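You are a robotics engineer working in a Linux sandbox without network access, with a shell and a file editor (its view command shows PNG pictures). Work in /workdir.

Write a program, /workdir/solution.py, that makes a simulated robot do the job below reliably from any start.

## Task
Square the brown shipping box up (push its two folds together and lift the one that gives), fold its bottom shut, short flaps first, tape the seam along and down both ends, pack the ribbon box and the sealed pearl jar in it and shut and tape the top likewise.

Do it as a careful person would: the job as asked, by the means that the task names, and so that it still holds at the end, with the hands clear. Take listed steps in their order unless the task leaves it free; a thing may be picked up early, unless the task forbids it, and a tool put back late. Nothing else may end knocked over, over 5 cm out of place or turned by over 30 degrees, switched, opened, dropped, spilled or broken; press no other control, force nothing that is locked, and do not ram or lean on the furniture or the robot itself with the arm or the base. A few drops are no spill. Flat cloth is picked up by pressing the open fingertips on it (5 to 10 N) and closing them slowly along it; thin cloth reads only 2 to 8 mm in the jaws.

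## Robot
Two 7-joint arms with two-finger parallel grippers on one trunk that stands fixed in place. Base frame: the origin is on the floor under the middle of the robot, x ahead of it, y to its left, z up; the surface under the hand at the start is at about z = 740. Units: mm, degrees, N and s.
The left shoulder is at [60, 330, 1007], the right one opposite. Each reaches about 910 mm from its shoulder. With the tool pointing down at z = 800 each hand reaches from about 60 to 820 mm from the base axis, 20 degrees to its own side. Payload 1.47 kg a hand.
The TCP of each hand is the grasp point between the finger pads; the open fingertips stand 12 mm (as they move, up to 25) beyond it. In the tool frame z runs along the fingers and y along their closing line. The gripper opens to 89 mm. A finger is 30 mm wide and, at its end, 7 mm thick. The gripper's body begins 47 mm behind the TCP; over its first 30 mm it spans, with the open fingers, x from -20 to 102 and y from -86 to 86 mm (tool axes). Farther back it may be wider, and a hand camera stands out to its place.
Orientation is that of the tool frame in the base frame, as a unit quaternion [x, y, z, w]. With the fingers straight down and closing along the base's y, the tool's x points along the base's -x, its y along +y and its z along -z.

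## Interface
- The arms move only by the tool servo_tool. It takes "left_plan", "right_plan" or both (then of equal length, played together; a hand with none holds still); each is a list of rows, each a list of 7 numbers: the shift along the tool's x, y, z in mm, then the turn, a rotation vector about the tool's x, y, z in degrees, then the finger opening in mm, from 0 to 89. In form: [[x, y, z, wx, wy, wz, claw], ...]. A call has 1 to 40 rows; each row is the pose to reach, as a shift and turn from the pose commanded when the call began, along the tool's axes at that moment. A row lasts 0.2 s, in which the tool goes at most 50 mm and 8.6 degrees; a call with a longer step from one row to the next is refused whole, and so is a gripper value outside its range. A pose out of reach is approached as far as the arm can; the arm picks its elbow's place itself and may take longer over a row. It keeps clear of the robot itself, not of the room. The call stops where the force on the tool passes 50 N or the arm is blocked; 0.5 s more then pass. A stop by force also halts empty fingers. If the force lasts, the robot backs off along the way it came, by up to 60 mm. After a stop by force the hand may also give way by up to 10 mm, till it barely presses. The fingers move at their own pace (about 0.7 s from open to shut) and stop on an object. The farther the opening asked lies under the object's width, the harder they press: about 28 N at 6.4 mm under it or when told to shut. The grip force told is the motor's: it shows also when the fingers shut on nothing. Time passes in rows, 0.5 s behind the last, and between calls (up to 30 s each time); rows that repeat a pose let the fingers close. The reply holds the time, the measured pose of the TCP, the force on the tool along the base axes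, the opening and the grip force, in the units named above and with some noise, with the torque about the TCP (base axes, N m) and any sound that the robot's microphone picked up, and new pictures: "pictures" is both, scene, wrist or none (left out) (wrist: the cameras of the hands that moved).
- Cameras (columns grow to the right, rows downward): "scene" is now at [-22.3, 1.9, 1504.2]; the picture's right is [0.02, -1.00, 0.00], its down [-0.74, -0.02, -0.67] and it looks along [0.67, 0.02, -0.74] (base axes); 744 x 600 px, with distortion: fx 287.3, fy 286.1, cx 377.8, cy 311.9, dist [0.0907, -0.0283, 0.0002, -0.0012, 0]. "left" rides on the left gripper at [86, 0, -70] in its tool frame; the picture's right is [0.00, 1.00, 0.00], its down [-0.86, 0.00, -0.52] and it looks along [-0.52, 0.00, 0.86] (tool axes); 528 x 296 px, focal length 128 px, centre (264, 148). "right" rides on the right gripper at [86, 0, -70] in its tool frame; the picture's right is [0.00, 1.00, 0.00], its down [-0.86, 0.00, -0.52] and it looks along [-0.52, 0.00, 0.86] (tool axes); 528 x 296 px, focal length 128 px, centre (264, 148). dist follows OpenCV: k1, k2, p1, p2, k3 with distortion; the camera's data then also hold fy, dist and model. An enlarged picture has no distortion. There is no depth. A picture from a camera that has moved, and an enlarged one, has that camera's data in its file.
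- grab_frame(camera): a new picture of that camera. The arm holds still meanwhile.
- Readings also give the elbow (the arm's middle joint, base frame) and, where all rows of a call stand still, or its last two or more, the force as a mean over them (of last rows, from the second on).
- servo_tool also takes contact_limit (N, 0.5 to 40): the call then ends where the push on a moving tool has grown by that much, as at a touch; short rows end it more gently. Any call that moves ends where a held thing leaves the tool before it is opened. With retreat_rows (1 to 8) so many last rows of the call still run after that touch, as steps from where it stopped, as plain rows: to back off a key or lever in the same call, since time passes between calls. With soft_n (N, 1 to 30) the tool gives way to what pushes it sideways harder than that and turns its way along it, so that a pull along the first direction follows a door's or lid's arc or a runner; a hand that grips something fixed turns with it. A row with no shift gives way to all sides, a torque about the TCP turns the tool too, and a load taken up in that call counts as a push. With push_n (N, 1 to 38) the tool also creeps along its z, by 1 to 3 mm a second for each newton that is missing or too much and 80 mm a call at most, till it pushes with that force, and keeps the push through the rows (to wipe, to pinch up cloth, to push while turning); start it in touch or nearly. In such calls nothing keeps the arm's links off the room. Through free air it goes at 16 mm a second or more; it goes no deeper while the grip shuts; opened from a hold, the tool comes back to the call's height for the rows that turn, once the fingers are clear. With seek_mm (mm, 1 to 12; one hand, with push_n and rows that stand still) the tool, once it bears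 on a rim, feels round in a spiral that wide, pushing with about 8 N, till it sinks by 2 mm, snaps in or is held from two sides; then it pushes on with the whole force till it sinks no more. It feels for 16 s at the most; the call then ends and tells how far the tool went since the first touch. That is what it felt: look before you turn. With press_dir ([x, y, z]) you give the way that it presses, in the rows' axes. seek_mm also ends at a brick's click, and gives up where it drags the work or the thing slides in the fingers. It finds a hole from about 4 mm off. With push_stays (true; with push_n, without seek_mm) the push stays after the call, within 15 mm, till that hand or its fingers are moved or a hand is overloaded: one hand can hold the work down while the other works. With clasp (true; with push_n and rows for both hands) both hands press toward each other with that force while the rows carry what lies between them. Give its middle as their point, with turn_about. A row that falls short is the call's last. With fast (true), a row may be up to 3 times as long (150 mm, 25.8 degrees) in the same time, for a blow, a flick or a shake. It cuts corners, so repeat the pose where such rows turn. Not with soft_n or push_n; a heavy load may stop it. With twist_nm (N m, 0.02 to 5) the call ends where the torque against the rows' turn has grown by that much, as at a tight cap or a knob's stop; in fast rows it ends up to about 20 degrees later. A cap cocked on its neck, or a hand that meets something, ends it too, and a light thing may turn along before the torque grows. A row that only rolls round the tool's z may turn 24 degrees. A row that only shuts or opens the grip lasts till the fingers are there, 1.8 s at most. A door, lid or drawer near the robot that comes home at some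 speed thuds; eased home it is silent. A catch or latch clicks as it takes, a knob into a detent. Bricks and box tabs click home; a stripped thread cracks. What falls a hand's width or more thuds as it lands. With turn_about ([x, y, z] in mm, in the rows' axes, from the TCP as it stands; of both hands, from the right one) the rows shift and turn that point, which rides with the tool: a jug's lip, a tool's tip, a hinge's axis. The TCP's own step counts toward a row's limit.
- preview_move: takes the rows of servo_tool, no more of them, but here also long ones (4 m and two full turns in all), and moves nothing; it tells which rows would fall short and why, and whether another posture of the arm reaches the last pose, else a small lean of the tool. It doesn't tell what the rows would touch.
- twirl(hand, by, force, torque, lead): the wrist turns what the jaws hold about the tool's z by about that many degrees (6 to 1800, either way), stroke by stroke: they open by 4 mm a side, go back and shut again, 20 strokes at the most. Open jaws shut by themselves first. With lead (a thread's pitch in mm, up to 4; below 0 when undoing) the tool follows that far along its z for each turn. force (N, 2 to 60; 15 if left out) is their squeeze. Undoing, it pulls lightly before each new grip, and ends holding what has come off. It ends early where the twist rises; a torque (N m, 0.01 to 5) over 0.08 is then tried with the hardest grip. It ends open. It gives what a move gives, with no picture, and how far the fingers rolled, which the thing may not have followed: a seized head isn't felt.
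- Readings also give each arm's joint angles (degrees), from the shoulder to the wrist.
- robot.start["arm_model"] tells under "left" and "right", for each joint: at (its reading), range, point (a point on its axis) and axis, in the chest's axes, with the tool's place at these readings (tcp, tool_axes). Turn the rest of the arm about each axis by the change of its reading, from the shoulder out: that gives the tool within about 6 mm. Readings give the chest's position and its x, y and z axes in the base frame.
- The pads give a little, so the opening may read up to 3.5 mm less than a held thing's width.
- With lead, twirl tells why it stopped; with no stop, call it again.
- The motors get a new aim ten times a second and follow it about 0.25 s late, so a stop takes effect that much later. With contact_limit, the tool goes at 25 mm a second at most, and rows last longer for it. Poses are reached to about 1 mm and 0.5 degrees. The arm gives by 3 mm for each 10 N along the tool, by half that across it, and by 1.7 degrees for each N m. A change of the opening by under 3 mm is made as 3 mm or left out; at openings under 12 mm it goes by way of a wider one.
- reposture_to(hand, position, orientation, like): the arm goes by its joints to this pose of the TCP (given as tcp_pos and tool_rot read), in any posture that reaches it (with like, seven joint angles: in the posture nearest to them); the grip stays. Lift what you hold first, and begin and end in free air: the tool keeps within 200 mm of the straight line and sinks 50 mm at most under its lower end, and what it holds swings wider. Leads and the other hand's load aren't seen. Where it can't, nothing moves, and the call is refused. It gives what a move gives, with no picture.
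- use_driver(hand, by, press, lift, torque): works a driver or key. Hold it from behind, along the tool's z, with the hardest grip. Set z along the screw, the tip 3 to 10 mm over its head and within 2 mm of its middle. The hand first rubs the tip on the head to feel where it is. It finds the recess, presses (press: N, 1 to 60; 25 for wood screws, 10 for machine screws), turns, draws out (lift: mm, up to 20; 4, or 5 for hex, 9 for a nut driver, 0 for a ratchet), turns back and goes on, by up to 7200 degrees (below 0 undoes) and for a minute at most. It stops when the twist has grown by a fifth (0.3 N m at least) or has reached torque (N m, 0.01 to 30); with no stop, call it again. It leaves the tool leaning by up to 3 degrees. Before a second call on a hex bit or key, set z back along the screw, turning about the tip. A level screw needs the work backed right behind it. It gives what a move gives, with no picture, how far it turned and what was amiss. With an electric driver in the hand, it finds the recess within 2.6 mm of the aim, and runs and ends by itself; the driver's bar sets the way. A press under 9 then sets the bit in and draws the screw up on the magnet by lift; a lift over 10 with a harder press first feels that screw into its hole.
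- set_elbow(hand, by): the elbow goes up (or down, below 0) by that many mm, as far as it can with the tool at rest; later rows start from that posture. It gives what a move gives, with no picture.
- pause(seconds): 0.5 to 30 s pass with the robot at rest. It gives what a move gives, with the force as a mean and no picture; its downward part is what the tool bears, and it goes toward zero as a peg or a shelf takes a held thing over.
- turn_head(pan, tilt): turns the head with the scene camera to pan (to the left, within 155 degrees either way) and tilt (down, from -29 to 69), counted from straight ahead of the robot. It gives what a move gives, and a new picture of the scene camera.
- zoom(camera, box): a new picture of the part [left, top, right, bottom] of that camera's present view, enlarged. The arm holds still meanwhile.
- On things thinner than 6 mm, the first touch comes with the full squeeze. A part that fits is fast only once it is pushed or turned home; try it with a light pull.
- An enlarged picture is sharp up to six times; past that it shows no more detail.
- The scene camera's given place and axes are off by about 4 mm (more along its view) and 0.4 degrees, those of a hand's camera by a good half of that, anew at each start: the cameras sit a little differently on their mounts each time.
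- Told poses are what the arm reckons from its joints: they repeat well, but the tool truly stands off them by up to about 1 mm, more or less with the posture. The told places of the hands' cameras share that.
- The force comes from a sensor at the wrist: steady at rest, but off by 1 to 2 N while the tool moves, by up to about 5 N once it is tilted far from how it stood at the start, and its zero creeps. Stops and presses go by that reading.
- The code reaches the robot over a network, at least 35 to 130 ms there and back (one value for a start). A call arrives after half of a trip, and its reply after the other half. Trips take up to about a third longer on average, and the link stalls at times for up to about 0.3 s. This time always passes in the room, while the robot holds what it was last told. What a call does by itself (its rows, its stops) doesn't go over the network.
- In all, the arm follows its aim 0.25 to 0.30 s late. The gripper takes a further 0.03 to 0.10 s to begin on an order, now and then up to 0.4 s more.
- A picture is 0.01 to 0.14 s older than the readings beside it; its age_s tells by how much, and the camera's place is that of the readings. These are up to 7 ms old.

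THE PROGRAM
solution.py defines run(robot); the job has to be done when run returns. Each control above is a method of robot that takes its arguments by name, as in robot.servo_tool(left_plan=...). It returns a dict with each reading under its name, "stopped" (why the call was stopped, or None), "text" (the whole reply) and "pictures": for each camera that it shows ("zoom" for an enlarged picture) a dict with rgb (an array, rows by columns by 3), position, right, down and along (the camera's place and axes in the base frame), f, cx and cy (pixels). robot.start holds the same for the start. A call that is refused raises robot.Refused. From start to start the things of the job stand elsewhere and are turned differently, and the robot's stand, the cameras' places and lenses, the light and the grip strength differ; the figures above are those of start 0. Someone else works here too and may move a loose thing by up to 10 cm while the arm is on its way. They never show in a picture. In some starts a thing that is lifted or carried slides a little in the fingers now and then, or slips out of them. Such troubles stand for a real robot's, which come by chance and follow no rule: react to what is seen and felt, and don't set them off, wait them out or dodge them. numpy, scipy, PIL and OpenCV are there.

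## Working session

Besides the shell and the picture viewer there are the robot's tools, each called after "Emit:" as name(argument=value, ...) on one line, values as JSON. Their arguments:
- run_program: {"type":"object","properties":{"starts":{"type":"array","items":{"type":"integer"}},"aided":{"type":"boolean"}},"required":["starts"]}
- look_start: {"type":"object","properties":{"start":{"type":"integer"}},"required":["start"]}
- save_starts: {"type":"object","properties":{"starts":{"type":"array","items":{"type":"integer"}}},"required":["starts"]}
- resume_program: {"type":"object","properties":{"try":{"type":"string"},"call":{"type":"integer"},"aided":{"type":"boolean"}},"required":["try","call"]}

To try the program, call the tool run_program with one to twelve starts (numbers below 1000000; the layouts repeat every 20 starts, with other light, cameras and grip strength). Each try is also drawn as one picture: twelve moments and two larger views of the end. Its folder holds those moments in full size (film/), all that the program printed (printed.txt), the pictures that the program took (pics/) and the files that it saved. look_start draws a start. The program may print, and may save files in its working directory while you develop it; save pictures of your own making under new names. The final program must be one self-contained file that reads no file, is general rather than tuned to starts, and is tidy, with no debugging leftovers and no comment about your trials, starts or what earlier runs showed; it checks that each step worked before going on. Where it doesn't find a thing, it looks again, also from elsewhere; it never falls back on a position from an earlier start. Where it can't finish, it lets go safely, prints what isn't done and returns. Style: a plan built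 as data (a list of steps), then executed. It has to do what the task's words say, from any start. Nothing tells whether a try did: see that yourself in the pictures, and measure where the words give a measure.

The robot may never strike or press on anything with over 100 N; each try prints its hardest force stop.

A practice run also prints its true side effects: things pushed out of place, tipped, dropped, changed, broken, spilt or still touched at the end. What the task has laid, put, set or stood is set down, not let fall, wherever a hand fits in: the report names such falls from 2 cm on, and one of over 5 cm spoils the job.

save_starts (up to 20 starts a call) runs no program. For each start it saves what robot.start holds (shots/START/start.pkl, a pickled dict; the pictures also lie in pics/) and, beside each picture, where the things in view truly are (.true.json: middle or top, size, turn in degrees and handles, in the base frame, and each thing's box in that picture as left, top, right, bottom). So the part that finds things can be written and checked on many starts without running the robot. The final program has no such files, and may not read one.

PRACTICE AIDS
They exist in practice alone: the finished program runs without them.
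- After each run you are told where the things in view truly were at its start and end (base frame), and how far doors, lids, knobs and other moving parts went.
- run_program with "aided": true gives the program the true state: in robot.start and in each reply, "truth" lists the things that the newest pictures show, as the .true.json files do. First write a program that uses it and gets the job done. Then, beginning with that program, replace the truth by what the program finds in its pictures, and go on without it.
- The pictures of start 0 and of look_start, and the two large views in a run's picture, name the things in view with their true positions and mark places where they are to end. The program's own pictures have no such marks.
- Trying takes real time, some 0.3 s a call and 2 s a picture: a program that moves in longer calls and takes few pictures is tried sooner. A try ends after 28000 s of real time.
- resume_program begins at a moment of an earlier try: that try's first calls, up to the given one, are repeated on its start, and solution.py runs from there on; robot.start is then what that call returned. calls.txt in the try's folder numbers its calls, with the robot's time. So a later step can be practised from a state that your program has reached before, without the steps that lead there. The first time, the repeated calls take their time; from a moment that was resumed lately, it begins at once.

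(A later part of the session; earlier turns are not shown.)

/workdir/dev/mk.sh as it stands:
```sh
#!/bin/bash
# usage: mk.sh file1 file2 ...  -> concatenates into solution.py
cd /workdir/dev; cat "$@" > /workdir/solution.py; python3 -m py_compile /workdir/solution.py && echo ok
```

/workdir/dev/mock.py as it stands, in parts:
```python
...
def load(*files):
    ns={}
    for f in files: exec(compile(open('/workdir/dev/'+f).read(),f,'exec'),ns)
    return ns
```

```bash
cd /workdir; cat src/geo.py src/rig.py
```

```text
import cv2
import numpy as np
from scipy.spatial.transform import Rotation as Rot

X, Y, UP = np.eye(3)
SIDES = {"left": 1, "right": -1}


class Failed(Exception):
    """A step did not work."""


# ---------------------------------------------------------------- geometry

def vec(*values):
    return np.array(values, float)


def unit(v):
    return v / np.linalg.norm(v)


def cs(deg):
    return np.cos(np.radians(deg)), np.sin(np.radians(deg))


def turn(axis, deg):
    return Rot.from_rotvec(axis * np.radians(deg)).as_matrix()


def pose(p=(0, 0, 0), R=np.eye(3)):
    T = np.eye(4)
    T[:3, :3], T[:3, 3] = R, p
    return T


def spot(x, y, z, yaw):
    return pose((x, y, z), turn(UP, yaw))


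def yaw_of(T):
    return np.degrees(np.arctan2(T[1, 0], T[0, 0]))


def carry(T, points):
    return np.asarray(points, float) @ T[:3, :3].T + T[:3, 3]


def shifted(T, d):
    return pose(T[:3, 3] + d, T[:3, :3])


def blend(A, B, k):
    w = Rot.from_matrix(A[:3, :3].T @ B[:3, :3]).as_rotvec()
    return pose(A[:3, 3] + k * (B[:3, 3] - A[:3, 3]), A[:3, :3] @ Rot.from_rotvec(k * w).as_matrix())


def gap(A, B):
    """Distance and angle between two poses."""
    return np.linalg.norm(A[:3, 3] - B[:3, 3]), np.degrees(Rot.from_matrix(A[:3, :3].T @ B[:3, :3]).magnitude())


def aim(z, camera):
    """Tool axes with the fingers along z and the camera's side toward `camera`."""
    z = unit(z)
    y = unit(np.cross(z, camera))
    return np.column_stack([np.cross(y, z), y, z])


def leaning(toward, deg, camera):
    """Tool axes with the fingers pointing down and `deg` toward a level direction."""
    c, s = cs(deg)
    return aim(toward * s - UP * c, camera)


def placed(R, local, point):
    """The pose with axes R whose own point `local` lies at `point`."""
    return pose(point - R @ local, R)


def within(T, poses):
    """Both hands' poses, given in the frame T, in the base frame."""
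    return {side: T @ P for side, P in poses.items()}


# ---------------------------------------------------------------- the arms

TIP = vec(15, 6, 24.4)          # corner of the shut fingers, in the tool frame
PARK = {"left": pose((380, 400, 1130), aim(-UP, X)), "right": pose((380, -330, 1130), aim(-UP, X))}
PARK_JOINTS = {"left": [-3, -27, -7, 117, -4, 90, -9], "right": [0, -28, 0, 118, 0, 90, 0]}


class Rig:
    """Moves the two hands through poses given in the base frame."""

    def __init__(self, robot):
        self.robot = robot
        self.reply = robot.start
        self.aimed = {side: self.at(side) for side in SIDES}
        self.claw = {side: 89.0 for side in SIDES}
        self.heard = ""

    def at(self, side):
        return pose(self.reply[side + "_tcp_pos"], Rot.from_quat(self.reply[side + "_tool_rot"]).as_matrix())

    def force(self, side):
        return vec(*self.reply[side + "_ft_force"])

    def width(self, side):
        return self.reply[side + "_gripper_width"]

    def call(self, name, **arguments):
        reply = getattr(self.robot, name)(**arguments)
        if "left_tcp_pos" in reply:
            self.reply = reply
        self.heard += "".join(line for line in reply["text"].splitlines() if line.startswith("heard"))
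        return reply

    def play(self, way, mm, deg, hold, claw=None, **options):
        """Play a way (a list of {side: pose}) in even rows. Gives why it stopped, or None."""
        way = [way] if isinstance(way, dict) else way
        self.claw.update(claw or {})
        last = {side: self.aimed[side] for side in SIDES if side in (claw or {}) or any(side in w for w in way)}
        rows = []
        for poses in way:
            ahead = {**last, **poses}
            count = max(1, *(int(np.ceil(max(np.divide(gap(last[s], ahead[s]), (mm, deg))))) for s in last))
            rows += [{s: blend(last[s], ahead[s], (k + 1) / count) for s in last} for k in range(count)]
            last = ahead
        rows += [last] * hold
        for first in range(0, len(rows), 40):
            part, plans = rows[first:first + 40], {}
            for side in last:
                steps = [np.linalg.inv(self.aimed[side]) @ row[side] for row in part]
                plans[side + "_plan"] = [[*S[:3, 3].tolist(), *Rot.from_matrix(S[:3, :3]).as_rotvec(degrees=True).tolist(),
                                          float(self.claw[side])] for S in steps]
            stopped = self.call("servo_tool", **plans, **options)["stopped"]
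            self.aimed.update({side: self.at(side) for side in last} if stopped else part[-1])
            if stopped:
                return stopped
        return None

    def work(self, way, mm=8.0, deg=5.0, hold=2, claw=None):
        """Move in touch with something: the arms' give stays in the aim."""
        stopped = self.play(way, mm, deg, hold, claw)
        if stopped:
            raise Failed(stopped)

    def go(self, way, mm=30.0, deg=7.0, hold=1, claw=None):
        """Move through free air."""
        self.work(way, mm, deg, hold, claw)
        for side in {side for poses in ([way] if isinstance(way, dict) else way) for side in poses}:
            if np.any(np.greater(gap(self.aimed[side], self.at(side)), (20, 6))):
                self.aimed[side] = self.at(side)
                raise Failed(f"the {side} hand fell short of its place")
            self.aimed[side] = self.at(side)

    def feel(self, way, force=2.0, mm=2.0):
        """Move slowly until something is touched; tells whether it was."""
        return bool(self.play(way, mm, 2.0, 0, contact_limit=force))

    def grip(self, side, opening):
        self.work({}, hold=3, claw={side: opening})

    def offset(self, **shifts):
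        return {side: shifted(self.aimed[side], d) for side, d in shifts.items()}

    def park(self, *sides):
        """Raise the hands, take them out of the camera's view and give the arms their usual posture."""
        sides = sides or tuple(SIDES)
        self.go([{s: shifted(self.aimed[s], UP * max(0, 1090 - self.aimed[s][2, 3])) for s in sides}, {s: PARK[s] for s in sides}])
        for side in sides:
            if np.abs(vec(*self.reply[side + "_joint angles"]) - PARK_JOINTS[side]).max() > 20:
                self.reposture(side)

    def reposture(self, side):
        self.call("reposture_to", hand=side, position=PARK[side][:3, 3].tolist(),
                  orientation=Rot.from_matrix(PARK[side][:3, :3]).as_quat().tolist(), like=PARK_JOINTS[side])
        self.aimed[side] = self.at(side)
```

```bash
cd /workdir; cat src/acts.py src/devx.py src/x1.py src/tail.py
```

```text
# ---------------------------------------------------------------- handling the box
# A box frame lies on the table under the box's middle, x ahead and y to the left. Standing, x runs along the seam.

LONG, SHORT, FLAP, CARD = 204.0, 144.0, 70.0, 3.5
LYING, INVERTED, UPRIGHT = 104.0, 131.0, 64.0       # height of the walls' middle in each stance
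RIM = 64.0                                          # from the walls' middle to the shut flaps' face


def drag(rig, start, stops):
    """Press the flat box with both hands and slide it through the given places."""
    def hands(F, height):
        return {side: placed(leaning(-sign * F[:3, 1], 10, F[:3, 0]), (0, 0, TIP[2]), carry(F, (0, sign * 90, height)))
                for side, sign in SIDES.items()}

    rig.go([hands(start, 150), hands(start, 25)], claw={"left": 0, "right": 0})
    heights = {}
    for side in SIDES:
        if not rig.feel({side: hands(start, 0)[side]}, 3.0):
            raise Failed("the flat box was not felt")
        heights[side] = carry(rig.at(side), (0, 0, TIP[2]))[2] - start[2, 3] - 1.0
    rig.work([{side: hands(F, heights[side])[side] for side in SIDES} for F in [start, *stops]], 8, 3)
    rig.go(hands(stops[-1], 120))


def square(rig, F, line):
    """Push the flat box's folds together, lift the right one, bend the tube past square and lay it on a short wall."""
    def finger(side, tilt, y, z):
        sign = SIDES[side]
        return F @ placed(leaning(-sign * Y, tilt, X), (0, sign * TIP[1], TIP[2]), vec(line, y, z))

    def folds(left, right, low, lift):
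        return {"left": finger("left", 15, 170 - left, low["left"]), "right": finger("right", 30, right - 170, low["right"] + lift)}

    def corners(angle, rise, tilts):
        (c, s), (c2, s2) = cs(rise), cs(angle - rise)
        return {"left": finger("left", tilts[0], 200 * c - 30, 200 * s + 3.5),
                "right": finger("right", tilts[1], -140 * c2 - 30, 140 * s2 + 4)}

    def level(angle):
        c, s = cs(angle)
        return np.degrees(np.arctan2(140 * s, 200 + 140 * c))

    def pinched(angle):
        return corners(angle, level(angle) * min(1, (angle - 30) / 40), vec(15, 30) + vec(40, 25) * np.clip((angle - 40) / 60, 0, 1))

    rig.go([folds(-15, -15, dict.fromkeys(SIDES, height), 0) for height in (140, 15)], claw={"left": 0, "right": 0})
    low = {}
    for side in SIDES:
        if not rig.feel({side: folds(-15, -15, dict.fromkeys(SIDES, -8), 0)[side]}, 2.5, 1.0):
            raise Failed("the table was not felt beside the fold")
        low[side] = carry(rig.at(side), (0, SIDES[side] * TIP[1], TIP[2]))[2] - F[2, 3] + {"left": 0.3, "right": 3.0}[side]
    rig.work([folds(-15, -15, low, 0), folds(3, 3, low, 1)], 2)
    rig.work([folds(4, 7, low, 20), folds(10, 19, low, 28)], 2)
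    rig.work([corners(35, 2, (15, 30))] + [pinched(angle) for angle in range(40, 139, 7)], 10, 7)
    rig.work([pinched(angle) for angle in (128, 120, 112)]
             + [corners(112 - 12 * k, level(112) + (92 - level(112)) * k, (55 - 10 * k, 55 - 8 * k)) for k in np.linspace(0, 1, 8)], 10, 7)
    across = F[:3, 1]
    rig.work(rig.offset(left=45 * across + 10 * UP, right=-30 * across), 5)
    rig.go(rig.offset(left=40 * UP, right=-20 * across + 130 * UP))
    return F @ pose((0, -100, 0))


def roll(rig, start, height, goal, new_height, way, hold_at):
    """Clasp the long walls and turn the box a quarter, close over the table; with way = 1 its upper side goes ahead."""
    wrists = unit(UP - way * X)

    def clasp(half):
        axes = {side: aim(-sign * Y * cs(30)[0] - wrists * cs(30)[1], X + way * UP) for side, sign in SIDES.items()}
        return {side: placed(R, (0, np.sign(R[:, 1] @ wrists) * TIP[1], TIP[2]), hold_at + SIDES[side] * half * Y) for side, R in axes.items()}

    def body(k, clear):
        c, s = cs(90 * k)
        return blend(start, goal, k) @ pose((0, 0, height * c + new_height * s + clear), turn(Y, 90 * way * k))

    rig.go([within(body(0, 120), clasp(125)), within(body(0, 0), clasp(115))], claw={"left": 0, "right": 0})
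    free = rig.force("left") - rig.force("right")
    rig.work(within(body(0, 0), clasp(80)), 6)
    for half in (75, 72, 69, 66, 63):
        rig.work(within(body(0, 0), clasp(half)), 2)
        if (rig.force("left") - rig.force("right") - free) @ start[:3, 1] > 2 * 4.0:
            break
    else:
        raise Failed("the box was not felt between the hands")
    rig.work([within(body(k, 14), clasp(half)) for k in np.linspace(0, 1, 13)] + [within(body(1, 9), clasp(half))], 14, 5)
    rig.feel(within(body(1, -12), clasp(half)), 2.5, 1.5)
    across = goal[:3, 1]
    rig.work(rig.offset(left=30 * across, right=-30 * across), 5)
    rig.go(rig.offset(left=30 * across + 80 * UP, right=-30 * across + 80 * UP))


def on_flap(R, hinge, inward, angle, radius, face):
    """Shut fingers with axes R against a flap's outer (face = 1) or inner (-1) face; at 90 degrees the flap is shut."""
    c, s = cs(angle)
    along, normal = inward * s + UP * c, face * (UP * s - inward * c)
    corners = np.array([TIP * (i, j, 1) for i in (-1, 1) for j in (-1, 1)]) @ R.T
    leading = corners[np.argsort(-face * corners @ inward)[:2]].mean(0)
    return pose(hinge + radius * along + normal * (CARD / 2 + leading @ normal - (corners @ normal).min()) - leading, R)


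def fold_short(rig, B, top, bend):
    """Fold both short flaps in, `bend` degrees, so that they spring back to about level."""
    def hands(angle):
        tilt, radius = np.interp(angle, (100, 160), (16, 3)), np.interp(angle, (0, 75, 165), (48, 38, 44))
        return {side: B @ on_flap(leaning(-sign * X, tilt, sign * X), vec(sign * LONG / 2, 0, top - 6), -sign * X, angle, radius, 1)
                for side, sign in SIDES.items()}

    between = {"right": pose((400, B[1, 3] - 220, 1110), aim(-UP, Y))}
    rig.go([between, {side: shifted(T, 70 * UP) for side, T in hands(-20).items()}], claw={"left": 0, "right": 0})
    rig.work([hands(angle) for angle in np.linspace(-20, bend, 19)], hold=4)
    rig.work([hands(angle) for angle in np.linspace(bend, 55, 10)])
    rig.go(rig.offset(left=100 * UP, right=100 * UP))
    rig.go(between)


def fold_long(rig, B, top, first):
    """Crease both long flaps shut, taking them from `first` degrees; they spring half open again."""
    def hands(angle):
        tilt = max(40, 5 - angle)
        return {side: B @ on_flap(leaning(-sign * Y, tilt, X), vec(0, sign * SHORT / 2, top - 2), -sign * Y, angle, 50, 1)
                for side, sign in SIDES.items()}

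    wide = {side: shifted(T, SIDES[side] * 30 * B[:3, 1]) for side, T in hands(first).items()}
    rig.go([{side: shifted(T, 90 * UP) for side, T in wide.items()}, wide], claw={"left": 0, "right": 0})
    rig.work([hands(angle) for angle in np.linspace(first, 96, 14)], hold=4)
    rig.work([hands(angle) for angle in np.linspace(96, 25, 8)], 10)
    rig.go(rig.offset(left=60 * UP, right=60 * UP))


def flare_long(rig, B, top):
    """Bend both long flaps outward, so that a hand fits into the box."""
    def hands(angle):
        return {side: B @ on_flap(leaning(-sign * Y, 12, X), vec(0, sign * SHORT / 2, top - 2), -sign * Y, angle, 52, -1)
                for side, sign in SIDES.items()}

    rig.go([{side: shifted(T, height * UP) for side, T in hands(14).items()} for height in (90, 40)], claw={"left": 0, "right": 0})
    rig.work([hands(angle) for angle in np.linspace(14, -100, 13)], hold=4)
    rig.work([hands(angle) for angle in np.linspace(-100, -30, 8)], 10)
    rig.go(rig.offset(left=80 * UP, right=80 * UP))


# ---------------------------------------------------------------- handling the tape gun
# The gun's frame: on the roller's axis, x from the handle to the roller, z up as it lies. It tapes toward its -y.

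ROLLER, GUN_AXIS = 12.0, 29.0
GUN_GRIP = pose((-186, 30.5, 3), leaning(X, 15, X))
TAIL = 55.0


def gun_raised(G, grip, angle):
    """The hand's pose with the gun raised from its place G on its nose, which slides on the table."""
    c, s = cs(angle)
    hand = pose((0, 0, G[2, 3] + GUN_AXIS * (c - 1) + 10 * s), G[:3, :3] @ turn(Y, angle)) @ grip
    hand[:2, 3] = (G @ grip)[:2, 3] - G[:2, 0] * angle / 60 * np.clip(G[0, 3] - 600, 0, 100)
    return hand


def gun_taping(B, s, z, lean):
    """The gun with its roller over the seam at s, height z, and its handle leaning ahead."""
    return B @ pose((s, 0, z), turn(Y, lean) @ np.column_stack([-UP, -X, Y]))


def gun_transit(G, B, top, grip):
    """The hand's way from the raised gun's place to the near end of the box."""
    raised, ready = gun_raised(G, grip, 60), gun_taping(B, -LONG / 2 - 36, top - TAIL, 5) @ grip
    beside = shifted(ready, 20 * UP + max(150, raised[1, 3] - ready[1, 3]) * Y)
    beside[0, 3] = max(beside[0, 3], 340)
    return [{"left": T} for T in (shifted(raised, 30 * UP), beside, shifted(ready, 20 * UP + 130 * Y), ready)]


def press_seam(rig, B, top, s, lean):
    """Hold both long flaps down with the right hand, a finger on either side of the seam."""
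    def hand(height):
        return {"right": B @ placed(leaning(-X, lean, X), (TIP[0] if lean else 0, 0, 19), vec(s, 0, top + height))}

    rig.go([hand(90), hand(45)], claw={"right": 62})
    free = rig.force("right")[2]
    rig.work(hand(2), 5)
    depth = -2
    while (push := rig.force("right")[2] - free) < 9 or (push < 18 and rig.at("right")[2, 3] > hand(-1.0)["right"][2, 3]):
        depth += 2
        if depth > 18:
            raise Failed("the flaps were not felt under the hand")
        rig.work(hand(-depth), 2)
    print('held', depth, push, rig.at('right')[2, 3] - hand(0)['right'][2, 3]); show(rig)


def tape_seam(rig, B, top, grip):
    """Roll tape up the near wall, along the seam and down the far wall, and cut it there."""
    end, ahead = LONG / 2 + CARD / 2, B[:3, 0]
    shift = np.zeros(2)

    def hand(s, z, lean):
        return {"left": gun_taping(B, s + shift[0], top + z + shift[1], lean) @ grip}

    def settle(s, z, lean, normal, force):
        """Press the roller on the card with about that force."""
        direction, give = (ahead * normal[0] + UP * normal[1]), (0.9 if normal[0] else 0.3)
        for _ in range(6):
            excess = (rig.force("left") - free) @ direction - force
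            if abs(excess) < 0.3 * force:
                return
            shift[:] += np.multiply(normal, np.clip(excess * give, -3, 3))
            rig.work(hand(s, z, lean), 2)
        raise Failed("the roller does not bear on the box")

    def corner(sign, angles, lean):
        return [hand(sign * (end + (ROLLER - 3) * cs(a)[1]), (ROLLER - 1) * cs(a)[0], lean) for a in angles]

    press_seam(rig, B, top, 72, 10)
    free, rig.heard = rig.force("left"), ""
    wall = end + ROLLER - 4
    rig.work(hand(-wall - 18, -TAIL, 5))
    if not rig.feel(hand(-wall + 12, -TAIL, 5), 2.0, 1.5):
        raise Failed("the near wall was not felt")
    shift[0] = (rig.at("left")[:3, 3] - hand(-wall, -TAIL, 5)["left"][:3, 3]) @ ahead + 2
    rig.work(hand(-wall, -TAIL, 5), 2)
    settle(-wall, -TAIL, 5, (-1, 0), 4)
    print("wall", shift, rig.force("left") - free)
    rig.work(corner(-1, (90, 60, 30, 0), 5) + [hand(-85, ROLLER - 2, 5)], 4)
    print("top", shift, rig.force("left") - free)
    settle(-85, ROLLER - 2, 5, (0, 1), 9)
    rig.work(hand(-25, ROLLER - 2, 5), 6)
    print("top", shift, rig.force("left") - free)
    settle(-25, ROLLER - 2, 5, (0, 1), 10)
    rig.go([rig.offset(right=50 * UP), rig.offset(right=70 * UP - 170 * B[:3, 1])])
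    for s, lean in ((30, 15), (65, 35), (92, 52)):
        rig.work(hand(s, ROLLER - 2, lean), 6, 3)
        print("top", shift, rig.force("left") - free)
        settle(s, ROLLER - 2, lean, (0, 1), 8)
    rig.go(rig.offset(right=-160 * ahead))
    press_seam(rig, B, top, -75, 0)
    rig.work(corner(1, (0, 30, 60, 90), 52) + [hand(wall, -10, 52)], 3)
    print("far", shift, rig.force("left") - free)
    settle(wall, -10, 52, (1, 0), 4)
    rig.work(hand(wall, -TAIL, 52), 4)
    print("far", shift, rig.force("left") - free)
    for lean in (44, 39, 34, 29):
        rig.work(hand(wall, -TAIL, lean), 3, 2)
        if "snap" in rig.heard:
            break
    print(lean, rig.heard)
    rig.work(hand(wall + 25, -TAIL, 40), 4, 3)
    rig.go(hand(wall + 25, 50, 25))
    rig.go([rig.offset(right=50 * UP), rig.offset(right=90 * UP - 200 * B[:3, 1])])
    rig.go(hand(40, 60, 5))


def thing(r, name):
    return next((t for t in r["truth"] if t["name"] == name), None)


def show(rig, tag=""):
    r = rig.call("grab_frame", camera="scene")
    T = {t["name"].replace("brown shipping box", "").strip(): t for t in r["truth"] if "shipping" in t["name"]}
    c = None
    def mid(side):
        for k, f in ((side + " wall", "centre"), (side + " bottom flap", "pivot"), (side + " top flap", "pivot")):
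            if k in T:
                return np.array(T[k][f], float)
        return np.array(T[""]["centre"], float) if side == "front" and "" in T else None
    L, R, F, K = (mid(s) for s in ("left", "right", "front", "back"))
    if L is not None and R is not None:
        c, u = (L + R) / 2, unit(L - R)
    elif F is not None and K is not None:
        c = (F + K) / 2; u = vec(*cs(T["inside"]["yaw"]), 0) if "inside" in T else unit(np.cross(UP, F - K))
    if c is not None:
        u = u * np.sign(u[0]); B = spot(c[0], c[1], 740, np.degrees(np.arctan2(u[1], u[0])))
    print(f"[{tag}]", " ".join("".join(w[0] for w in k.split()) + f"={t['now']:.0f}" for k, t in T.items() if "now" in t and abs(t["now"]) > 3 and k not in ("back wall", "right wall")),
          None if c is None else (np.round(c).astype(int).tolist(), round(float(yaw_of(B)), 1)))
    return B, r


def truegun(r):
    t = thing(r, "red tape gun")
    return spot(*t["centre"][:2], 769, t["yaw"]) @ pose((142, -50.5, 0))


def guncheck(rig, H, tag):
    t = thing(rig.call("grab_frame", camera="left"), "red tape gun")
    Gi = np.linalg.inv(rig.at("left") @ np.linalg.inv(H))
    print("  gun", tag, t and np.round(carry(Gi, t["centre"]) - vec(-142, 50.5, 0), 1), t and np.round(carry(Gi, t["handles"][0]) - vec(-234.7, 32.7, 0), 1))


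def zoom(rig, point, span):
    c = rig.call("grab_frame", camera="scene")["pictures"]["scene"]
    d = np.asarray(point, float) - c["position"]; z = d @ c["along"]
    u, v = c["cx"] + c["f"] * (d @ c["right"]) / z, c["cy"] + c["f"] * (d @ c["down"]) / z
    hh = span / 2 * c["f"] / z; hw = hh * 744 / 600
    rig.call("zoom", camera="scene", box=[int(u - hw), int(v - hh), int(u + hw), int(v + hh)])


def resumed(robot):
    rig = Rig(robot)
    rig.claw = {s: float(np.clip(rig.width(s), 0, 89)) * (rig.reply[s + "_grasp_force"] < 10) for s in SIDES}
    return rig


def do_tape(rig, G, B, top):
    rig.go([{"left": shifted(G @ GUN_GRIP, 120 * UP)}], claw={"left": 54})
    rig.go({"left": G @ GUN_GRIP}, 15); rig.grip("left", 0); guncheck(rig, GUN_GRIP, "grip")
    rig.work([{"left": gun_raised(G, GUN_GRIP, a)} for a in range(6, 61, 6)], 12); guncheck(rig, GUN_GRIP, "raised")
    rig.go(gun_transit(G, B, top, GUN_GRIP), 20, 6); guncheck(rig, GUN_GRIP, "ready")
    tape_seam(rig, B, top, GUN_GRIP); guncheck(rig, GUN_GRIP, "taped")
    high = gun_raised(G, GUN_GRIP, 60)
    side = shifted(rig.aimed["left"], 220 * Y)
    rig.go([{"left": side}, {"left": shifted(high, 90 * UP)}, {"left": shifted(high, 12 * UP)}], 20, 6)
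    print(rig.feel({"left": shifted(high, -10 * UP)}, 1.5), rig.at("left")[2, 3] - high[2, 3])
    rig.work([{"left": gun_raised(G, GUN_GRIP, a)} for a in range(60, -1, -6)], 10); guncheck(rig, GUN_GRIP, "laid")
    rig.grip("left", 54); rig.go(rig.offset(left=100 * UP)); rig.park()


def main(robot):
    rig = resumed(robot)
    rig.park()
    B, r = show(rig, "start"); G = truegun(r)
    do_tape(rig, G, B, 195)
    B, r = show(rig, "taped"); print(np.round(truegun(r)[:3, 3] - G[:3, 3]), yaw_of(truegun(r)) - yaw_of(G))
    W = spot(400, 60, 740, 0)
    roll(rig, B, INVERTED, W, LYING, -1, vec(0, 0, 20)); rig.park(); show(rig, "lying"); zoom(rig, (400, 60, 850), 350)
    roll(rig, W, LYING, W, UPRIGHT, -1, vec(35, 0, 30)); rig.park(); B, r = show(rig, "upright")
    flare_long(rig, B, 128); rig.park(); show(rig, "flared"); zoom(rig, (400, 60, 850), 350)


def run(robot):
    try:
        main(robot)
    except Exception as e:
        import traceback
        print("FAILED", repr(e)[:200], [(f.name, f.lineno) for f in traceback.extract_tb(e.__traceback__)][1:])
```

```bash
cd /workdir; cat src/mk.sh; cat dev/steps.py; cat dev/e17.py; cat dev/e18.py
```

```text
#!/bin/bash
cd /workdir/src; cat "$@" > /workdir/solution.py; python3 -m py_compile /workdir/solution.py && echo ok


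X, Y = np.eye(3)[:2]
TABLE = 740.0


def cs(deg):
    return np.cos(np.radians(deg)), np.sin(np.radians(deg))


def both(g, ways, **kw):
    ways = [ways] if isinstance(ways, dict) else ways
    return g.move(left=[w["left"] for w in ways], right=[w["right"] for w in ways], **kw)


def square(g, O, u):
    v = np.cross(UP, u)
    A, B = O - 100 * u, O + 100 * u
    C = B + 140 * u

    def finger(d, tilt, p):
        c, s = cs(tilt)
        R = aim(-UP * c + d * s, x=v)
        return tipped(R, p, (0, np.sign(R[:, 1] @ d) * 6, 24.4))

    def edge(s, d):
        T = g.at(s)
        return (T @ vec(0, np.sign(T[:3, 1] @ d) * 6, 24.4, 1))[:3]

    L = lambda d, h: finger(u, 15, A + d * u + h * UP)
    Rt = lambda d, h: finger(-u, 30, C - d * u + h * UP)
    goto(g, "left", L(-15, 140)); goto(g, "right", Rt(-15, 140))
    g.move(left=L(-15, 14), right=Rt(-15, 16), claw={"left": 0, "right": 0}, hold=2)
    g.move(left=L(-15, -5), mm=1, contact_limit=2); g.move(right=Rt(-15, -5), mm=1, contact_limit=2)
    zl, zr = edge("left", u)[2] - 740 + .3, edge("right", -u)[2] - 740 + 3
    g.move(left=L(-15, zl), right=Rt(-15, zr), mm=2)
    for dl, dr, h in [(3, 3, 1), (4, 7, 20), (10, 19, 28)]:
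        g.move(left=L(dl, zl), right=Rt(dr, zr + h), mm=2, hold=2)

    def grip(th, psi, tl, tr):
        (c, s), (c2, s2) = cs(psi), cs(th - psi)
        return {"left": finger(u, tl, B + 200 * (-u * c + UP * s) + 3.5 * UP), "right": finger(-u, tr, B + 140 * (u * c2 + UP * s2) + 4 * UP)}

    def level(th):
        c, s = cs(th)
        return np.degrees(np.arctan2(140 * s, 200 + 140 * c))

    key = lambda th: grip(th, level(th) * min(1, (th - 30) / 40), *(vec(15, 30) + vec(40, 25) * np.clip((th - 40) / 60, 0, 1)))
    both(g, [grip(35, 2, 15, 30)] + [key(th) for th in np.arange(40, 139, 7)], mm=10, hold=2); say(g, "pinched"); showbox(g)
    both(g, [key(th) for th in (128, 120, 112)], mm=10)
    both(g, [grip(112 - 12 * k, level(112) + (92 - level(112)) * k, 55 - 10 * k, 55 - 8 * k) for k in np.linspace(0, 1, 8)], mm=10, hold=2); say(g, "laid"); showbox(g)
    g.move(left=shifted(g.cmd["left"], -45 * u + 10 * UP), right=shifted(g.cmd["right"], 30 * u), mm=5, hold=2); showbox(g)
    g.move(left=shifted(g.cmd["left"], 40 * UP), right=shifted(g.cmd["right"], 20 * u + 130 * UP))
    return B + 70 * u + 104 * UP


def roll(g, c, axis, goal, way, grip_at=(0, 0, 0), tau=30):
    """Clasp the long walls about c, turn a quarter (way = +1: the top goes away from the robot) and set the middle down at goal."""
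    ahead = np.cross(UP, axis)
    lean = unit(UP - way * ahead)
    def P(half):
        out = {}
        for s, d in (("left", axis), ("right", -axis)):
            R = aim(d * cs(tau)[0] - lean * cs(tau)[1], x=ahead + way * UP)
            out[s] = tipped(R, c + np.asarray(grip_at, float) - half * d, (0, np.sign(R[:, 1] @ lean) * 6, 24.4))
        return out
    both(g, P(115), claw={"left": 0, "right": 0}); say(g, "near")
    both(g, P(80), mm=6, hold=2)
    for half in (74, 71, 68, 66, 64):
        both(g, P(half), mm=2, hold=2)
        press = (g.force("right") - g.force("left")) @ axis / 2
        print(half, press)
        if press > 4: break
    base = dict(g.cmd)
    yaw = np.degrees(np.arctan2(-axis[0], -axis[1]))
    def at(p, k, y):
        M = pose(p, turn(UP, yaw * y) @ turn(-axis, 90 * way * k)) @ pose(-c, np.eye(3))
        return {s: M @ base[s] for s in SIDES}
    top = vec(*goal[:2], 740 + 180)
    both(g, [at(vec(*c[:2], c[2] + 25), 0, 0)] + [at(top, k, 1) for k in np.linspace(.1, .9, 9)] + [at(goal + 20 * UP, 1, 1)], mm=15, deg=5); say(g, "rolled"); showbox(g)
    both(g, at(goal - 10 * UP, 1, 1), mm=2, contact_limit=2); say(g, "down")
    g.move(left=shifted(g.cmd["left"], 30 * Y), right=shifted(g.cmd["right"], -30 * Y), mm=5)
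    g.move(left=shifted(g.cmd["left"], 30 * Y + 60 * UP), right=shifted(g.cmd["right"], -30 * Y + 60 * UP))
    showbox(g)


def rest(g, x=420, z=1080):
    both(g, {s: pose(vec(x, y, z), aim(-UP, x=X)) for s, y in (("left", 300), ("right", -200))})


def short_flaps(g, c, u):
    """c: the middle between the two hinges; u points away from the robot."""
    def P(ang, off=0.0):
        out = {}
        k, s_ = cs(ang)
        tilt = np.interp(ang, (100, 160), (16, 3))
        rad = np.interp(ang, (0, 75, 165), (48, 38, 44))
        for s, d in (("left", -u), ("right", u)):
            R = aim(-UP * cs(tilt)[0] + d * cs(tilt)[1], x=-d)
            e, n = d * s_ + UP * k, -d * k + UP * s_
            low = min((R @ vec(x, 0, 24.4) - R @ vec(15, 0, 24.4)) @ n for x in (-15, 15))
            out[s] = tipped(R, c - 102 * d + rad * e + (1.8 - low + off) * n, (15, 0, 24.4))
        return out
    first = P(-18)
    both(g, {s: shifted(first[s], 70 * UP) for s in SIDES}, claw={"left": 0, "right": 0}); say(g, "over")
    prev = -18
    for ang in (50, 90, 130, 155, 163, 168, 172):
        both(g, [P(a) for a in np.linspace(prev, ang, 2 + int((ang - prev) / 12))], mm=8, hold=2); prev = ang
        say(g, ang); showbox(g)
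        if ang > 150 and (g.force("right") - g.force("left")) @ u / 2 > 8: break
    both(g, [P(a) for a in np.arange(155, 60, -12)], mm=8)
    both(g, {s: shifted(g.cmd[s], 100 * UP) for s in SIDES}); showbox(g)


def long_flaps(g, c, u):
    w = np.cross(UP, u)
    def P(ang, rad=50, tilt=40):
        out = {}
        k, s_ = cs(ang)
        for s, d in (("left", -w), ("right", w)):
            R = aim(-UP * cs(tilt)[0] + d * cs(tilt)[1], x=u)
            e, n = d * s_ + UP * k, -d * k + UP * s_
            low = min((R @ vec(0, y, 24.4) for y in (-6, 6)), key=lambda p: p @ n)
            out[s] = pose(c - 72 * d + rad * e + 1.8 * n - low, R)
        return out
    first = P(-20)
    both(g, {s: shifted(first[s], 70 * UP) for s in SIDES}, claw={"left": 0, "right": 0}); say(g, "over")
    prev = -20
    for ang in (20, 50, 80, 92, 96):
        both(g, [P(a) for a in np.linspace(prev, ang, 5)], mm=8, hold=2); prev = ang
        print(ang, g.force("left"), g.force("right")); showbox(g)
    both(g, [P(a) for a in range(90, 20, -10)], mm=10)
    both(g, {s: shifted(g.cmd[s], 60 * UP) for s in SIDES}); showbox(g)


GRIP = pose(vec(-182, 31.5, 1), aim(-UP, x=X))


def take_gun(g, G):
    T = G @ GRIP
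    g.move(left=shifted(T, 120 * UP), claw={"left": 60})
    g.move(left=T, mm=15, hold=1)
    g.move(claw={"left": 0}, hold=3)
    g.move(left=gun_lift(G), mm=12, deg=5)


def gun_lift(G):
    """Hand poses that raise the gun on its nose."""
    nose = (G @ vec(10, 0, -29, 1))[:3]
    T = G @ GRIP
    out = []
    for a in np.linspace(0, 50, 6)[1:]:
        P = about(nose, G[:3, 1], a) @ T
        back = (P[:3, 3] - T[:3, 3]) @ G[:3, 0] + a / 50 * np.clip(T[0, 3] - 400, 0, 200)
        out.append(shifted(P, -back * G[:3, 0]))
    return out


def hold_pose(c, u, along, half, h, tilt=15):
    R = aim(-UP * cs(tilt)[0] - u * cs(tilt)[1], x=u)
    return tipped(R, c + along * u + h * UP, (15 if tilt > 0 else -15, 0, 24))

def run(robot):
    g = setup(robot)
    r = g.call("grab_frame", camera="scene"); G = gunframe(r)
    c, u = truebox(g); top = vec(*c[:2], 935)
    T = G @ GRIP
    g.move(left=shifted(T, 120 * UP), claw={"left": 60})
    g.move(left=T, mm=15, hold=1)
    g.move(claw={"left": 0}, hold=3); guncheck(g, GRIP, "grip")
    def raised(a, yaw=0):
        R = turn(UP, yaw) @ turn(G[:3, 1], a) @ G[:3, :3]
        low = -10 * cs(a)[1] - 29 * cs(a)[0]
        Gp = pose(vec(0, 0, 740 - low), R) @ GRIP
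        return shifted(Gp, vec(*(T[:2, 3] - Gp[:2, 3]), 0) - X * a / 90 * 80)
    prev = 0
    for a in (20, 40, 60):
        g.move(left=[raised(b) for b in np.linspace(prev, a, 4)[1:]], mm=12, deg=5); prev = a
        say(g, a, "left"); guncheck(g, GRIP, a)
    g.move(left=shifted(raised(70, 20), 30 * UP), mm=12, deg=5); guncheck(g, GRIP, 70)
    P = lambda s, h, gam: gunpose(top + s * u + h * UP, u, gam) @ GRIP
    g.move(left=[shifted(P(-160, -30, 0), 250 * Y + 30 * X), shifted(P(-160, -30, 0), 110 * Y), P(-140, -50, -5)], mm=20, deg=6, hold=2); say(g, "start", "left"); guncheck(g, GRIP, "start")
    print(np.round(g.joints("left")))
    H = lambda h: hold_pose(top, u, 70, 0, h)
    g.move(right=H(90), claw={"right": 60})
    g.move(right=H(30), mm=6, hold=2); say(g, "h30", "right"); showbox(g)
    for h in (-2, -8, -12):
        g.move(right=H(h), mm=3, hold=2); say(g, h, "right"); showbox(g)
    for s in (-122, -118, -115, -112, -109):
        g.move(left=P(s, -50, -5), mm=2, hold=2); say(g, s)
        if g.force("left") @ u < -4: break
    guncheck(g, GRIP, "wall")
    g.move(left=P(s, 0, -5), mm=3, hold=2); say(g, "up"); showbox(g)
    for a in (30, 60, 90):
        g.move(left=P(s + 12 * (1 - cs(a)[0]), 10 * cs(a)[1], -5), mm=3, hold=2); say(g, a)
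    g.move(left=P(-50, 8, 0), mm=5, hold=2); say(g, "top"); showbox(g)
    g.zoom_at("scene", top - 100 * u, 250)

def run(robot):
    g = setup(robot)
    c, u = vec(445, 84, 871), vec(.9994, -.034, 0); top = vec(*c[:2], 935)
    P = lambda s, h, gam: gunpose(top + s * u + h * UP, u, gam) @ GRIP
    H = lambda h: hold_pose(top, u, 70, 0, h)
    g.move(left=P(-20, 7, 0), mm=5, hold=2); say(g, "top")
    g.move(right=H(20), mm=5, hold=2); say(g, "off"); showbox(g)
    g.move(right=[H(60), shifted(H(80), -200 * Y)])
    for s, gam in ((20, 10), (60, 30), (90, 50)):
        g.move(left=P(s, 7, gam), mm=5, deg=3, hold=2); say(g, s, "left"); showbox(g)
    g.zoom_at("scene", top, 300)
    R = aim(-UP * cs(30)[0] + Y * cs(30)[1], x=-Y)
    K = lambda h: tipped(R, top - 40 * u + h * UP, (0, 0, 24))
    g.move(right=pose(vec(400, -120, 1060), aim(-UP, x=X)), claw={"right": 0})
    R = aim(-UP * cs(30)[0] + Y * cs(30)[1], x=X)
    K = lambda h: tipped(R, top - 40 * u - 45 * Y + h * UP, (0, 0, 24))
    g.move(right=K(30)); g.move(right=K(-5), mm=4, hold=2); say(g, "hold"); showbox(g)
    for a in (0, 30, 60, 90):
        g.move(left=P(103 + 9 * cs(a)[1], -2 + 9 * cs(a)[0], 55), mm=3, deg=3, hold=2); say(g, a)
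    showbox(g)
    for h in (-25, -52):
        g.move(left=P(112, h, 55), mm=3, hold=2); say(g, h); showbox(g)
    print(np.round(g.joints("left")))
    for gam in (48, 42, 36, 30):
        g.move(left=P(112, -52, gam), mm=3, deg=2, hold=2); say(g, gam)
    g.move(left=P(140, -52, 50), mm=3, deg=3, hold=2); say(g, "away"); showbox(g)
    g.move(left=P(150, 40, 50), mm=6, hold=2); say(g, "up"); showbox(g)
    g.zoom_at("scene", top, 300)
```

```bash
cd /workdir; cat dev/viz.py dev/mont.py dev/show.sh dev/mock.py dev/t2.py; cat dev/kin.py; nproc; free -g
```

```text
import json, numpy as np, cv2
from PIL import Image
def load(path):
    c=json.load(open(path.replace('.png','.json')))
    c={k:(np.array(v,float) if isinstance(v,list) else v) for k,v in c.items()}
    c['rgb']=np.array(Image.open(path).convert('RGB'))
    return c
def proj(c,P):
    d=np.asarray(P,float)-c['position']
    z=d@c['along']; x=d@c['right']/z; y=d@c['down']/z
    if 'dist' in c:
        k1,k2,p1,p2,k3=c['dist'][:5]; r=x*x+y*y; g=1+k1*r+k2*r*r+k3*r**3
        x,y=x*g+2*p1*x*y+p2*(r+2*x*x), y*g+p1*(r+2*y*y)+2*p2*x*y
    return np.stack([c['cx']+c['f']*x, c['cy']+c.get('fy',c['f'])*y],-1)
def ray(c,u,v):
    x=(u-c['cx'])/c['f']; y=(v-c['cy'])/c.get('fy',c['f'])
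    return c['along']+x*c['right']+y*c['down']
def hit(c,u,v,z):
    d=ray(c,u,v); return c['position']+d*(z-c['position'][2])/d[2]
def tri(obs):
    A=np.zeros((3,3));b=np.zeros(3)
    for c,u,v in obs:
        d=ray(c,u,v); d/=np.linalg.norm(d); M=np.eye(3)-np.outer(d,d); A+=M; b+=M@c['position']
    return np.linalg.solve(A,b)
def ortho(c,o,ex,ey,xr,yr,s,grid=10):
    X,Y=np.meshgrid(np.arange(xr[0],xr[1],1/s),np.arange(yr[1],yr[0],-1/s))
    uv=proj(c,np.asarray(o,float)+X[...,None]*np.asarray(ex,float)+Y[...,None]*np.asarray(ey,float)).astype(np.float32)
    im=cv2.remap(c['rgb'],uv[...,0],uv[...,1],cv2.INTER_CUBIC)
    if grid:
        ov=im.copy()
        for x in range(int(np.ceil(xr[0]/grid))*grid,int(xr[1]),grid):
            u=int((x-xr[0])*s); cv2.line(ov,(u,0),(u,im.shape[0]),(0,255,255),1)
        for y in range(int(np.ceil(yr[0]/grid))*grid,int(yr[1]),grid):
            v=int((yr[1]-y)*s); cv2.line(ov,(0,v),(im.shape[1],v),(0,255,255),1)
        im=cv2.addWeighted(im,.8,ov,.2,0)
        for x in range(int(np.ceil(xr[0]/grid/2))*grid*2,int(xr[1]),grid*2): cv2.putText(im,str(x),(int((x-xr[0])*s)-10,10),0,.33,(255,255,0),1)
        for y in range(int(np.ceil(yr[0]/grid/2))*grid*2,int(yr[1]),grid*2): cv2.putText(im,str(y),(0,int((yr[1]-y)*s)+3),0,.33,(255,255,0),1)
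    return im
import sys
from PIL import Image, ImageDraw
# usage: mont.py out cols [scale] files...
out,cols=sys.argv[1],int(sys.argv[2]); fs=sys.argv[3:]; sc=1.0
try: sc=float(fs[0]); fs=fs[1:]
except ValueError: pass
ims=[Image.open(f).convert('RGB') for f in fs]
ims=[i.resize((int(i.width*sc),int(i.height*sc)),Image.LANCZOS) for i in ims]
w=max(i.width for i in ims)
rows=[ims[k:k+cols] for k in range(0,len(ims),cols)]
W=Image.new('RGB',(w*cols,sum(max(i.height for i in r) for r in rows)))
y=0;n=0
for r in rows:
    for j,i in enumerate(r):
        ImageDraw.Draw(i).text((3,3),fs[n].split('/')[-1],fill=(255,255,0)); n+=1
        W.paste(i,(j*w,y))
    y+=max(i.height for i in r)
W.save(out)
#!/bin/bash
# compact view of a run's printed output: show.sh NNN [from] [to]
grep -v "stops so far\|hardest press" /workdir/runs/$1_*/printed.txt | sed -e 's/ M=\[[^]]*\]//; s/ gf=[0-9.]*//; s/, /,/g' | cut -c1-170 | sed -n "${2:-1},${3:-999}p"
"""Kinematic stand-in for the robot: follows rows by min-norm IK and records postures."""
import numpy as np, pickle
from scipy.spatial.transform import Rotation as Rot
def segdist(a,b,c,d):
    P=a+np.linspace(0,1,8)[:,None]*(b-a); Q=c+np.linspace(0,1,8)[:,None]*(d-c)
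    return np.linalg.norm(P[:,None]-Q[None],axis=2).min()
class Mock:
    class Refused(Exception): pass
    def __init__(s, ns, n=0):
        s.ns=ns; s.start=pickle.load(open(f'/workdir/shots/{n}/start.pkl','rb'))
        s.arm={k:ns['Arm'](s.start,k) for k in ('left','right')}
        s.q={k:np.array(s.start[k+'_joint angles'],float) for k in s.arm}
        s.w={k:88.8 for k in s.arm}; s.T={k:s.arm[k].chain(s.q[k])[0] for k in s.arm}
        s.reset(); s.t=0
    def reset(s): s.hist={k:[] for k in s.arm}; s.near=1e9; s.fail=[]
    def note(s):
        P={}
        for k in s.arm:
            T,p,a=s.arm[k].chain(s.q[k]); P[k]=[p[0],p[2],p[3],p[4],p[6],T[:3,3]-80*T[:3,2]]
            s.hist[k].append(np.r_[s.q[k],p[3],p[4],p[6]])
        s.near=min(s.near,*[segdist(a,b,c,d) for a,b in zip(P['left'][2:],P['left'][3:]) for c,d in zip(P['right'][2:],P['right'][3:])])
    def report(s,tag):
        print(f'== {tag}: arms {s.near:.0f}', s.fail[:2] or '')
        for k in s.arm:
            H=np.array(s.hist[k])
            if len(H) and np.ptp(H[:,:7],axis=0).max()>1:
                print('  ',k[0],' '.join(f'{a:.0f}..{b:.0f}' for a,b in zip(H[:,:7].min(0),H[:,:7].max(0))),f'| elbow z>{H[:,9].min():.0f} wrist z>{min(H[:,12].min(),H[:,15].min()):.0f} x {H[:,10].min():.0f}..{H[:,10].max():.0f}')
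        s.reset()
    def reply(s,stopped=None):
        r={'stopped':stopped,'text':'','t':round(s.t,1),'truth':[],'pictures':{'scene':s.start['pictures']['scene'],'zoom':None}}
        for k in s.arm:
            r.update({k+'_tcp_pos':s.T[k][:3,3].round(1).tolist(),k+'_tool_rot':Rot.from_matrix(s.T[k][:3,:3]).as_quat().tolist(),k+'_ft_force':[0,0,0],k+'_wrist_torque':[0,0,0],k+'_gripper_width':s.w[k],k+'_grasp_force':0,k+'_joint angles':s.q[k].tolist()})
        return r
    def servo_tool(s,left_plan=None,right_plan=None,**kw):
        plans={k:p for k,p in (('left',left_plan),('right',right_plan)) if p}
        T0=dict(s.T); n=len(next(iter(plans.values())))
        if 'contact_limit' in kw: n=max(1,int(n*.7))
        for i in range(n):
            for k,p in plans.items():
                T=T0[k]@s.ns['pose'](p[i][:3],Rot.from_rotvec(p[i][3:6],degrees=True).as_matrix())
                q=s.arm[k].solve(T,s.q[k],60)
                if q is None: s.fail.append((k,T[:3,3].round().tolist()))
                else: s.q[k]=q
                s.T[k]=T; s.w[k]=p[i][6]
            s.note(); s.t+=.2
        return s.reply('the force on the tool changed' if 'contact_limit' in kw else None)
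    def reposture_to(s,hand,position,orientation,like=None):
        T=s.ns['pose'](position,Rot.from_quat(orientation).as_matrix())
        q=s.arm[hand].solve(T,like if like is not None else s.q[hand],200)
        if q is None: s.fail.append((hand,'repost'))
        else: s.q[hand]=q
        s.T[hand]=T; s.note(); return s.reply()
    def __getattr__(s,name):
        return lambda **kw: s.reply()
def load(*files):
    ns={}
    for f in files: exec(compile(open('/workdir/dev/'+f).read(),f,'exec'),ns)
    return ns
import sys; sys.path.insert(0,'/workdir/dev')
from mock import *
old=load('base.py','kin.py')
ns={}
for f in ('geo.py','rig.py','acts.py','devx.py'): exec(compile(open('/workdir/src/'+f).read(),f,'exec'),ns)
globals().update(ns); ns['print']=lambda *a:None; ns['guncheck']=lambda *a:None
xb,yb,gx,gy,gyaw=map(float,sys.argv[1:6])
m=Mock(old); rig=Rig(m); rig.park(); m.reset()
B=spot(xb,yb,740,0); G=spot(gx,gy,769,gyaw)@pose((142,-50.5,0))
H=pose((-186,30.5,3),leaning(X,float(sys.argv[6]),X))
for top in (195,128):
    rig.go({"left":G@H}); rig.work([{"left": gun_raised(G,H,a)} for a in range(6,61,6)]); m.report('raise')
    rig.go(gun_transit(G,B,top,H)); m.report('transit')
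    rig.go({"right": B @ placed(leaning(-X, 15, X), (-15,0,22), vec(70,0,top))})
    P=lambda s,z,l:{"left":gun_taping(B,s,top+z,l)@H}
    rig.go([P(-112,-55,5),P(-112,10,5),P(-25,10,5)]); m.report('tape1')
    rig.go(rig.offset(right=70*UP-170*Y)); rig.go([P(92,10,52)]); rig.go({"right": B @ placed(leaning(-X,0,X),(0,0,22),vec(-75,0,top))})
    rig.go([P(112,-55,52),P(112,-55,30),P(137,50,30)]); m.report('tape2'); rig.park(); m.reset()
sys.exit(); flare_long(rig,B,128); m.report('flare'); rig.park(); m.reset()
fold_short(rig,B,128,160); m.report('short'); rig.park(); m.reset()
fold_long(rig,B,128,-60); m.report('long')


class Arm:
    """Kinematics of one arm, in the base frame."""

    def __init__(self, start, side):
        m = start["arm_model"][side]
        axes = np.array(start["chest axes"], float).T
        origin = np.array(start["chest position"], float)
        self.at = np.array(m["at"], float)
        self.lo, self.hi = np.array(m["range"], float).T
        self.point = np.array(m["point"], float) @ axes.T + origin
        self.axis = np.array([unit(axes @ a) for a in m["axis"]])
        self.tool = pose(axes @ m["tcp"] + origin, axes @ Rot.from_matrix(np.array(m["tool_axes"], float).T).as_matrix())
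        self.skew = np.array([np.cross(np.eye(3), a) for a in self.axis])

    def chain(self, q):
        """The tool's pose, and each joint's point and axis."""
        a = np.radians(q - self.at)[:, None, None]
        turns = np.eye(3) + np.sin(a) * self.skew + (1 - np.cos(a)) * self.skew @ self.skew
        R, t = np.eye(3), np.zeros(3)
        points, axes = np.empty((7, 3)), np.empty((7, 3))
        for i in range(7):
            points[i], axes[i] = R @ self.point[i] + t, R @ self.axis[i]
            R = R @ turns[i]
            t = points[i] - R @ self.point[i]
        return pose(t, R) @ self.tool, points, axes

    def margin(self, q):
        return float(np.minimum(q - self.lo, self.hi - q).min())

    def solve(self, T, q, steps=40):
        """Joint angles near q that reach T, or None."""
        q = np.array(q, float)
        for _ in range(steps):
            F, points, axes = self.chain(q)
            err = np.r_[(T[:3, 3] - F[:3, 3]) / 300, Rot.from_matrix(T[:3, :3] @ F[:3, :3].T).as_rotvec()]
            if np.abs(err).max() < 2e-3:
                return q
            J = np.vstack([np.cross(axes, F[:3, 3] - points).T / 300, axes.T])
            dq = np.degrees(J.T @ np.linalg.solve(J @ J.T + 1e-3 * np.eye(6), err))
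            q = np.clip(q + dq * min(1, 20 / np.abs(dq).max()), self.lo, self.hi)
        return None
2
               total        used        free      shared  buff/cache   available
Mem:               3           0           3           0           0           3
Swap:              0           0           0
```

View /workdir/start0/pics/000_scene.png

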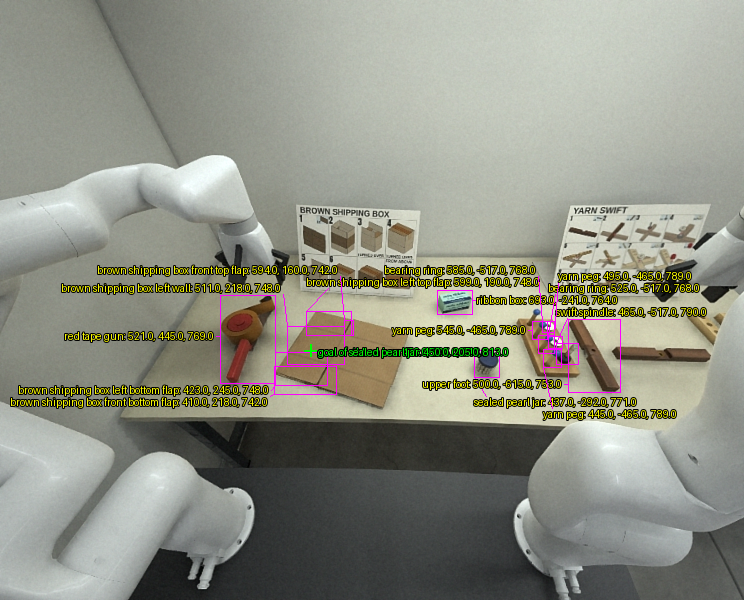

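```bash
cd /workdir; ls runs/032_start0 runs/032_start0/pics | head -40; cat runs/032_start0/pics/*left*.true.json 2>/dev/null | head -c 1500; echo; sed -i 's/P(-112,-55,5),P(-112,10,5),P(-25,10,5)/P(-135,-55,L),P(-112,10,L),P(-25,10,5)/; s/^xb,yb/L=float(sys.argv[7]); xb,yb/' dev/t2.py; for a in "387 60 521 445 2 15 -8" "410 60 521 445 2 15 -8" "387 100 521 445 2 15 -8" "387 20 521 445 2 15 -8"; do echo $a; python3 dev/t2.py $a | grep -A2 tape1; done; python3 -c "
import pickle; s=pickle.load(open('shots/0/start.pkl','rb')); print(s['arm_model']['left']['range'])"
```

```text
runs/032_start0:
calls.txt
film
film.png
pics
printed.txt
solution.py

runs/032_start0/pics:
117_scene.json
117_scene.png
125_right.json
125_right.png
129_right.json
129_right.png
133_right.json
133_right.png
135_right.json
135_right.png
137_right.json
137_right.png

387 60 521 445 2 15 -8
== tape1: arms 186 [('left', [196.0, 63.0, 1060.0])]
   l -9..-1 -85..-35 10..13 146..177 83..88 87..89 74..80 | elbow z>1086 wrist z>1103 x 119..282
   r 1..22 -27..33 3..24 76..118 -2..5 81..91 3..45 | elbow z>1228 wrist z>1097 x 315..489
--
== tape1: arms 185 [('left', [215.0, 63.0, 997.0]), ('left', [196.0, 63.0, 993.0])]
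   l -21..-8 -80..-33 18..25 152..178 88..94 90..93 63..73 | elbow z>1109 wrist z>1040 x 135..289
   r 7..26 -28..34 -2..17 84..120 -1..5 73..90 5..42 | elbow z>1221 wrist z>1030 x 314..486
410 60 521 445 2 15 -8
== tape1: arms 186 
   l -4..3 -77..-30 9..12 142..177 81..88 82..84 72..75 | elbow z>1124 wrist z>1098 x 135..306
   r 1..23 -27..37 3..23 69..117 -3..5 82..91 3..44 | elbow z>1212 wrist z>1097 x 316..511
--
== tape1: arms 184 [('left', [219.0, 63.0, 993.0])]
   l -7..3 -70..-25 12..16 148..181 84..93 80..83 59..66 | elbow z>1153 wrist z>1036 x 146..312
   r 7..27 -27..38 -2..16 77..119 -1..4 74..90 5..41 | elbow z>1207 wrist z>1030 x 316..508
387 100 521 445 2 15 -8
== tape1: arms 188 [('left', [196.0, 103.0, 1060.0])]
   l -9..-9 -84..-35 1..6 146..177 76..77 91..96 72..78 | elbow z>1088 wrist z>1103 x 119..283
   r 1..26 -27..39 3..25 66..118 -5..5 81..91 3..48 | elbow z>1203 wrist z>1097 x 314..492
--
== tape1: arms 186 [('left', [215.0, 103.0, 997.0]), ('left', [196.0, 103.0, 993.0])]
   l -14..-12 -78..-31 4..11 152..178 78..79 90..96 61..70 | elbow z>1119 wrist z>1040 x 136..289
   r 8..30 -28..40 -3..18 74..120 -1..5 74..90 6..45 | elbow z>1199 wrist z>1030 x 314..489
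387 20 521 445 2 15 -8
== tape1: arms 184 
   l -9..9 -83..-35 19..27 145..178 89..103 77..83 75..81 | elbow z>1088 wrist z>1098 x 111..282
   r 1..18 -27..27 2..23 85..118 -1..5 80..90 3..40 | elbow z>1247 wrist z>1097 x 316..485
--
== tape1: arms 182 [('left', [196.0, 23.0, 993.0]), ('left', [204.0, 23.0, 1015.0])]
   l 4..18 -70..-28 12..22 151..179 89..106 66..74 63..70 | elbow z>1152 wrist z>1036 x 129..288
   r 7..23 -27..29 -2..17 91..120 -1..4 72..90 5..38 | elbow z>1239 wrist z>1030 x 315..483
[[-175.0, 175.0], [-116.0, 118.0], [-175.0, 175.0], [-3.0, 181.0], [-175.0, 175.0], [-95.0, 178.0], [-175.0, 175.0]]
```

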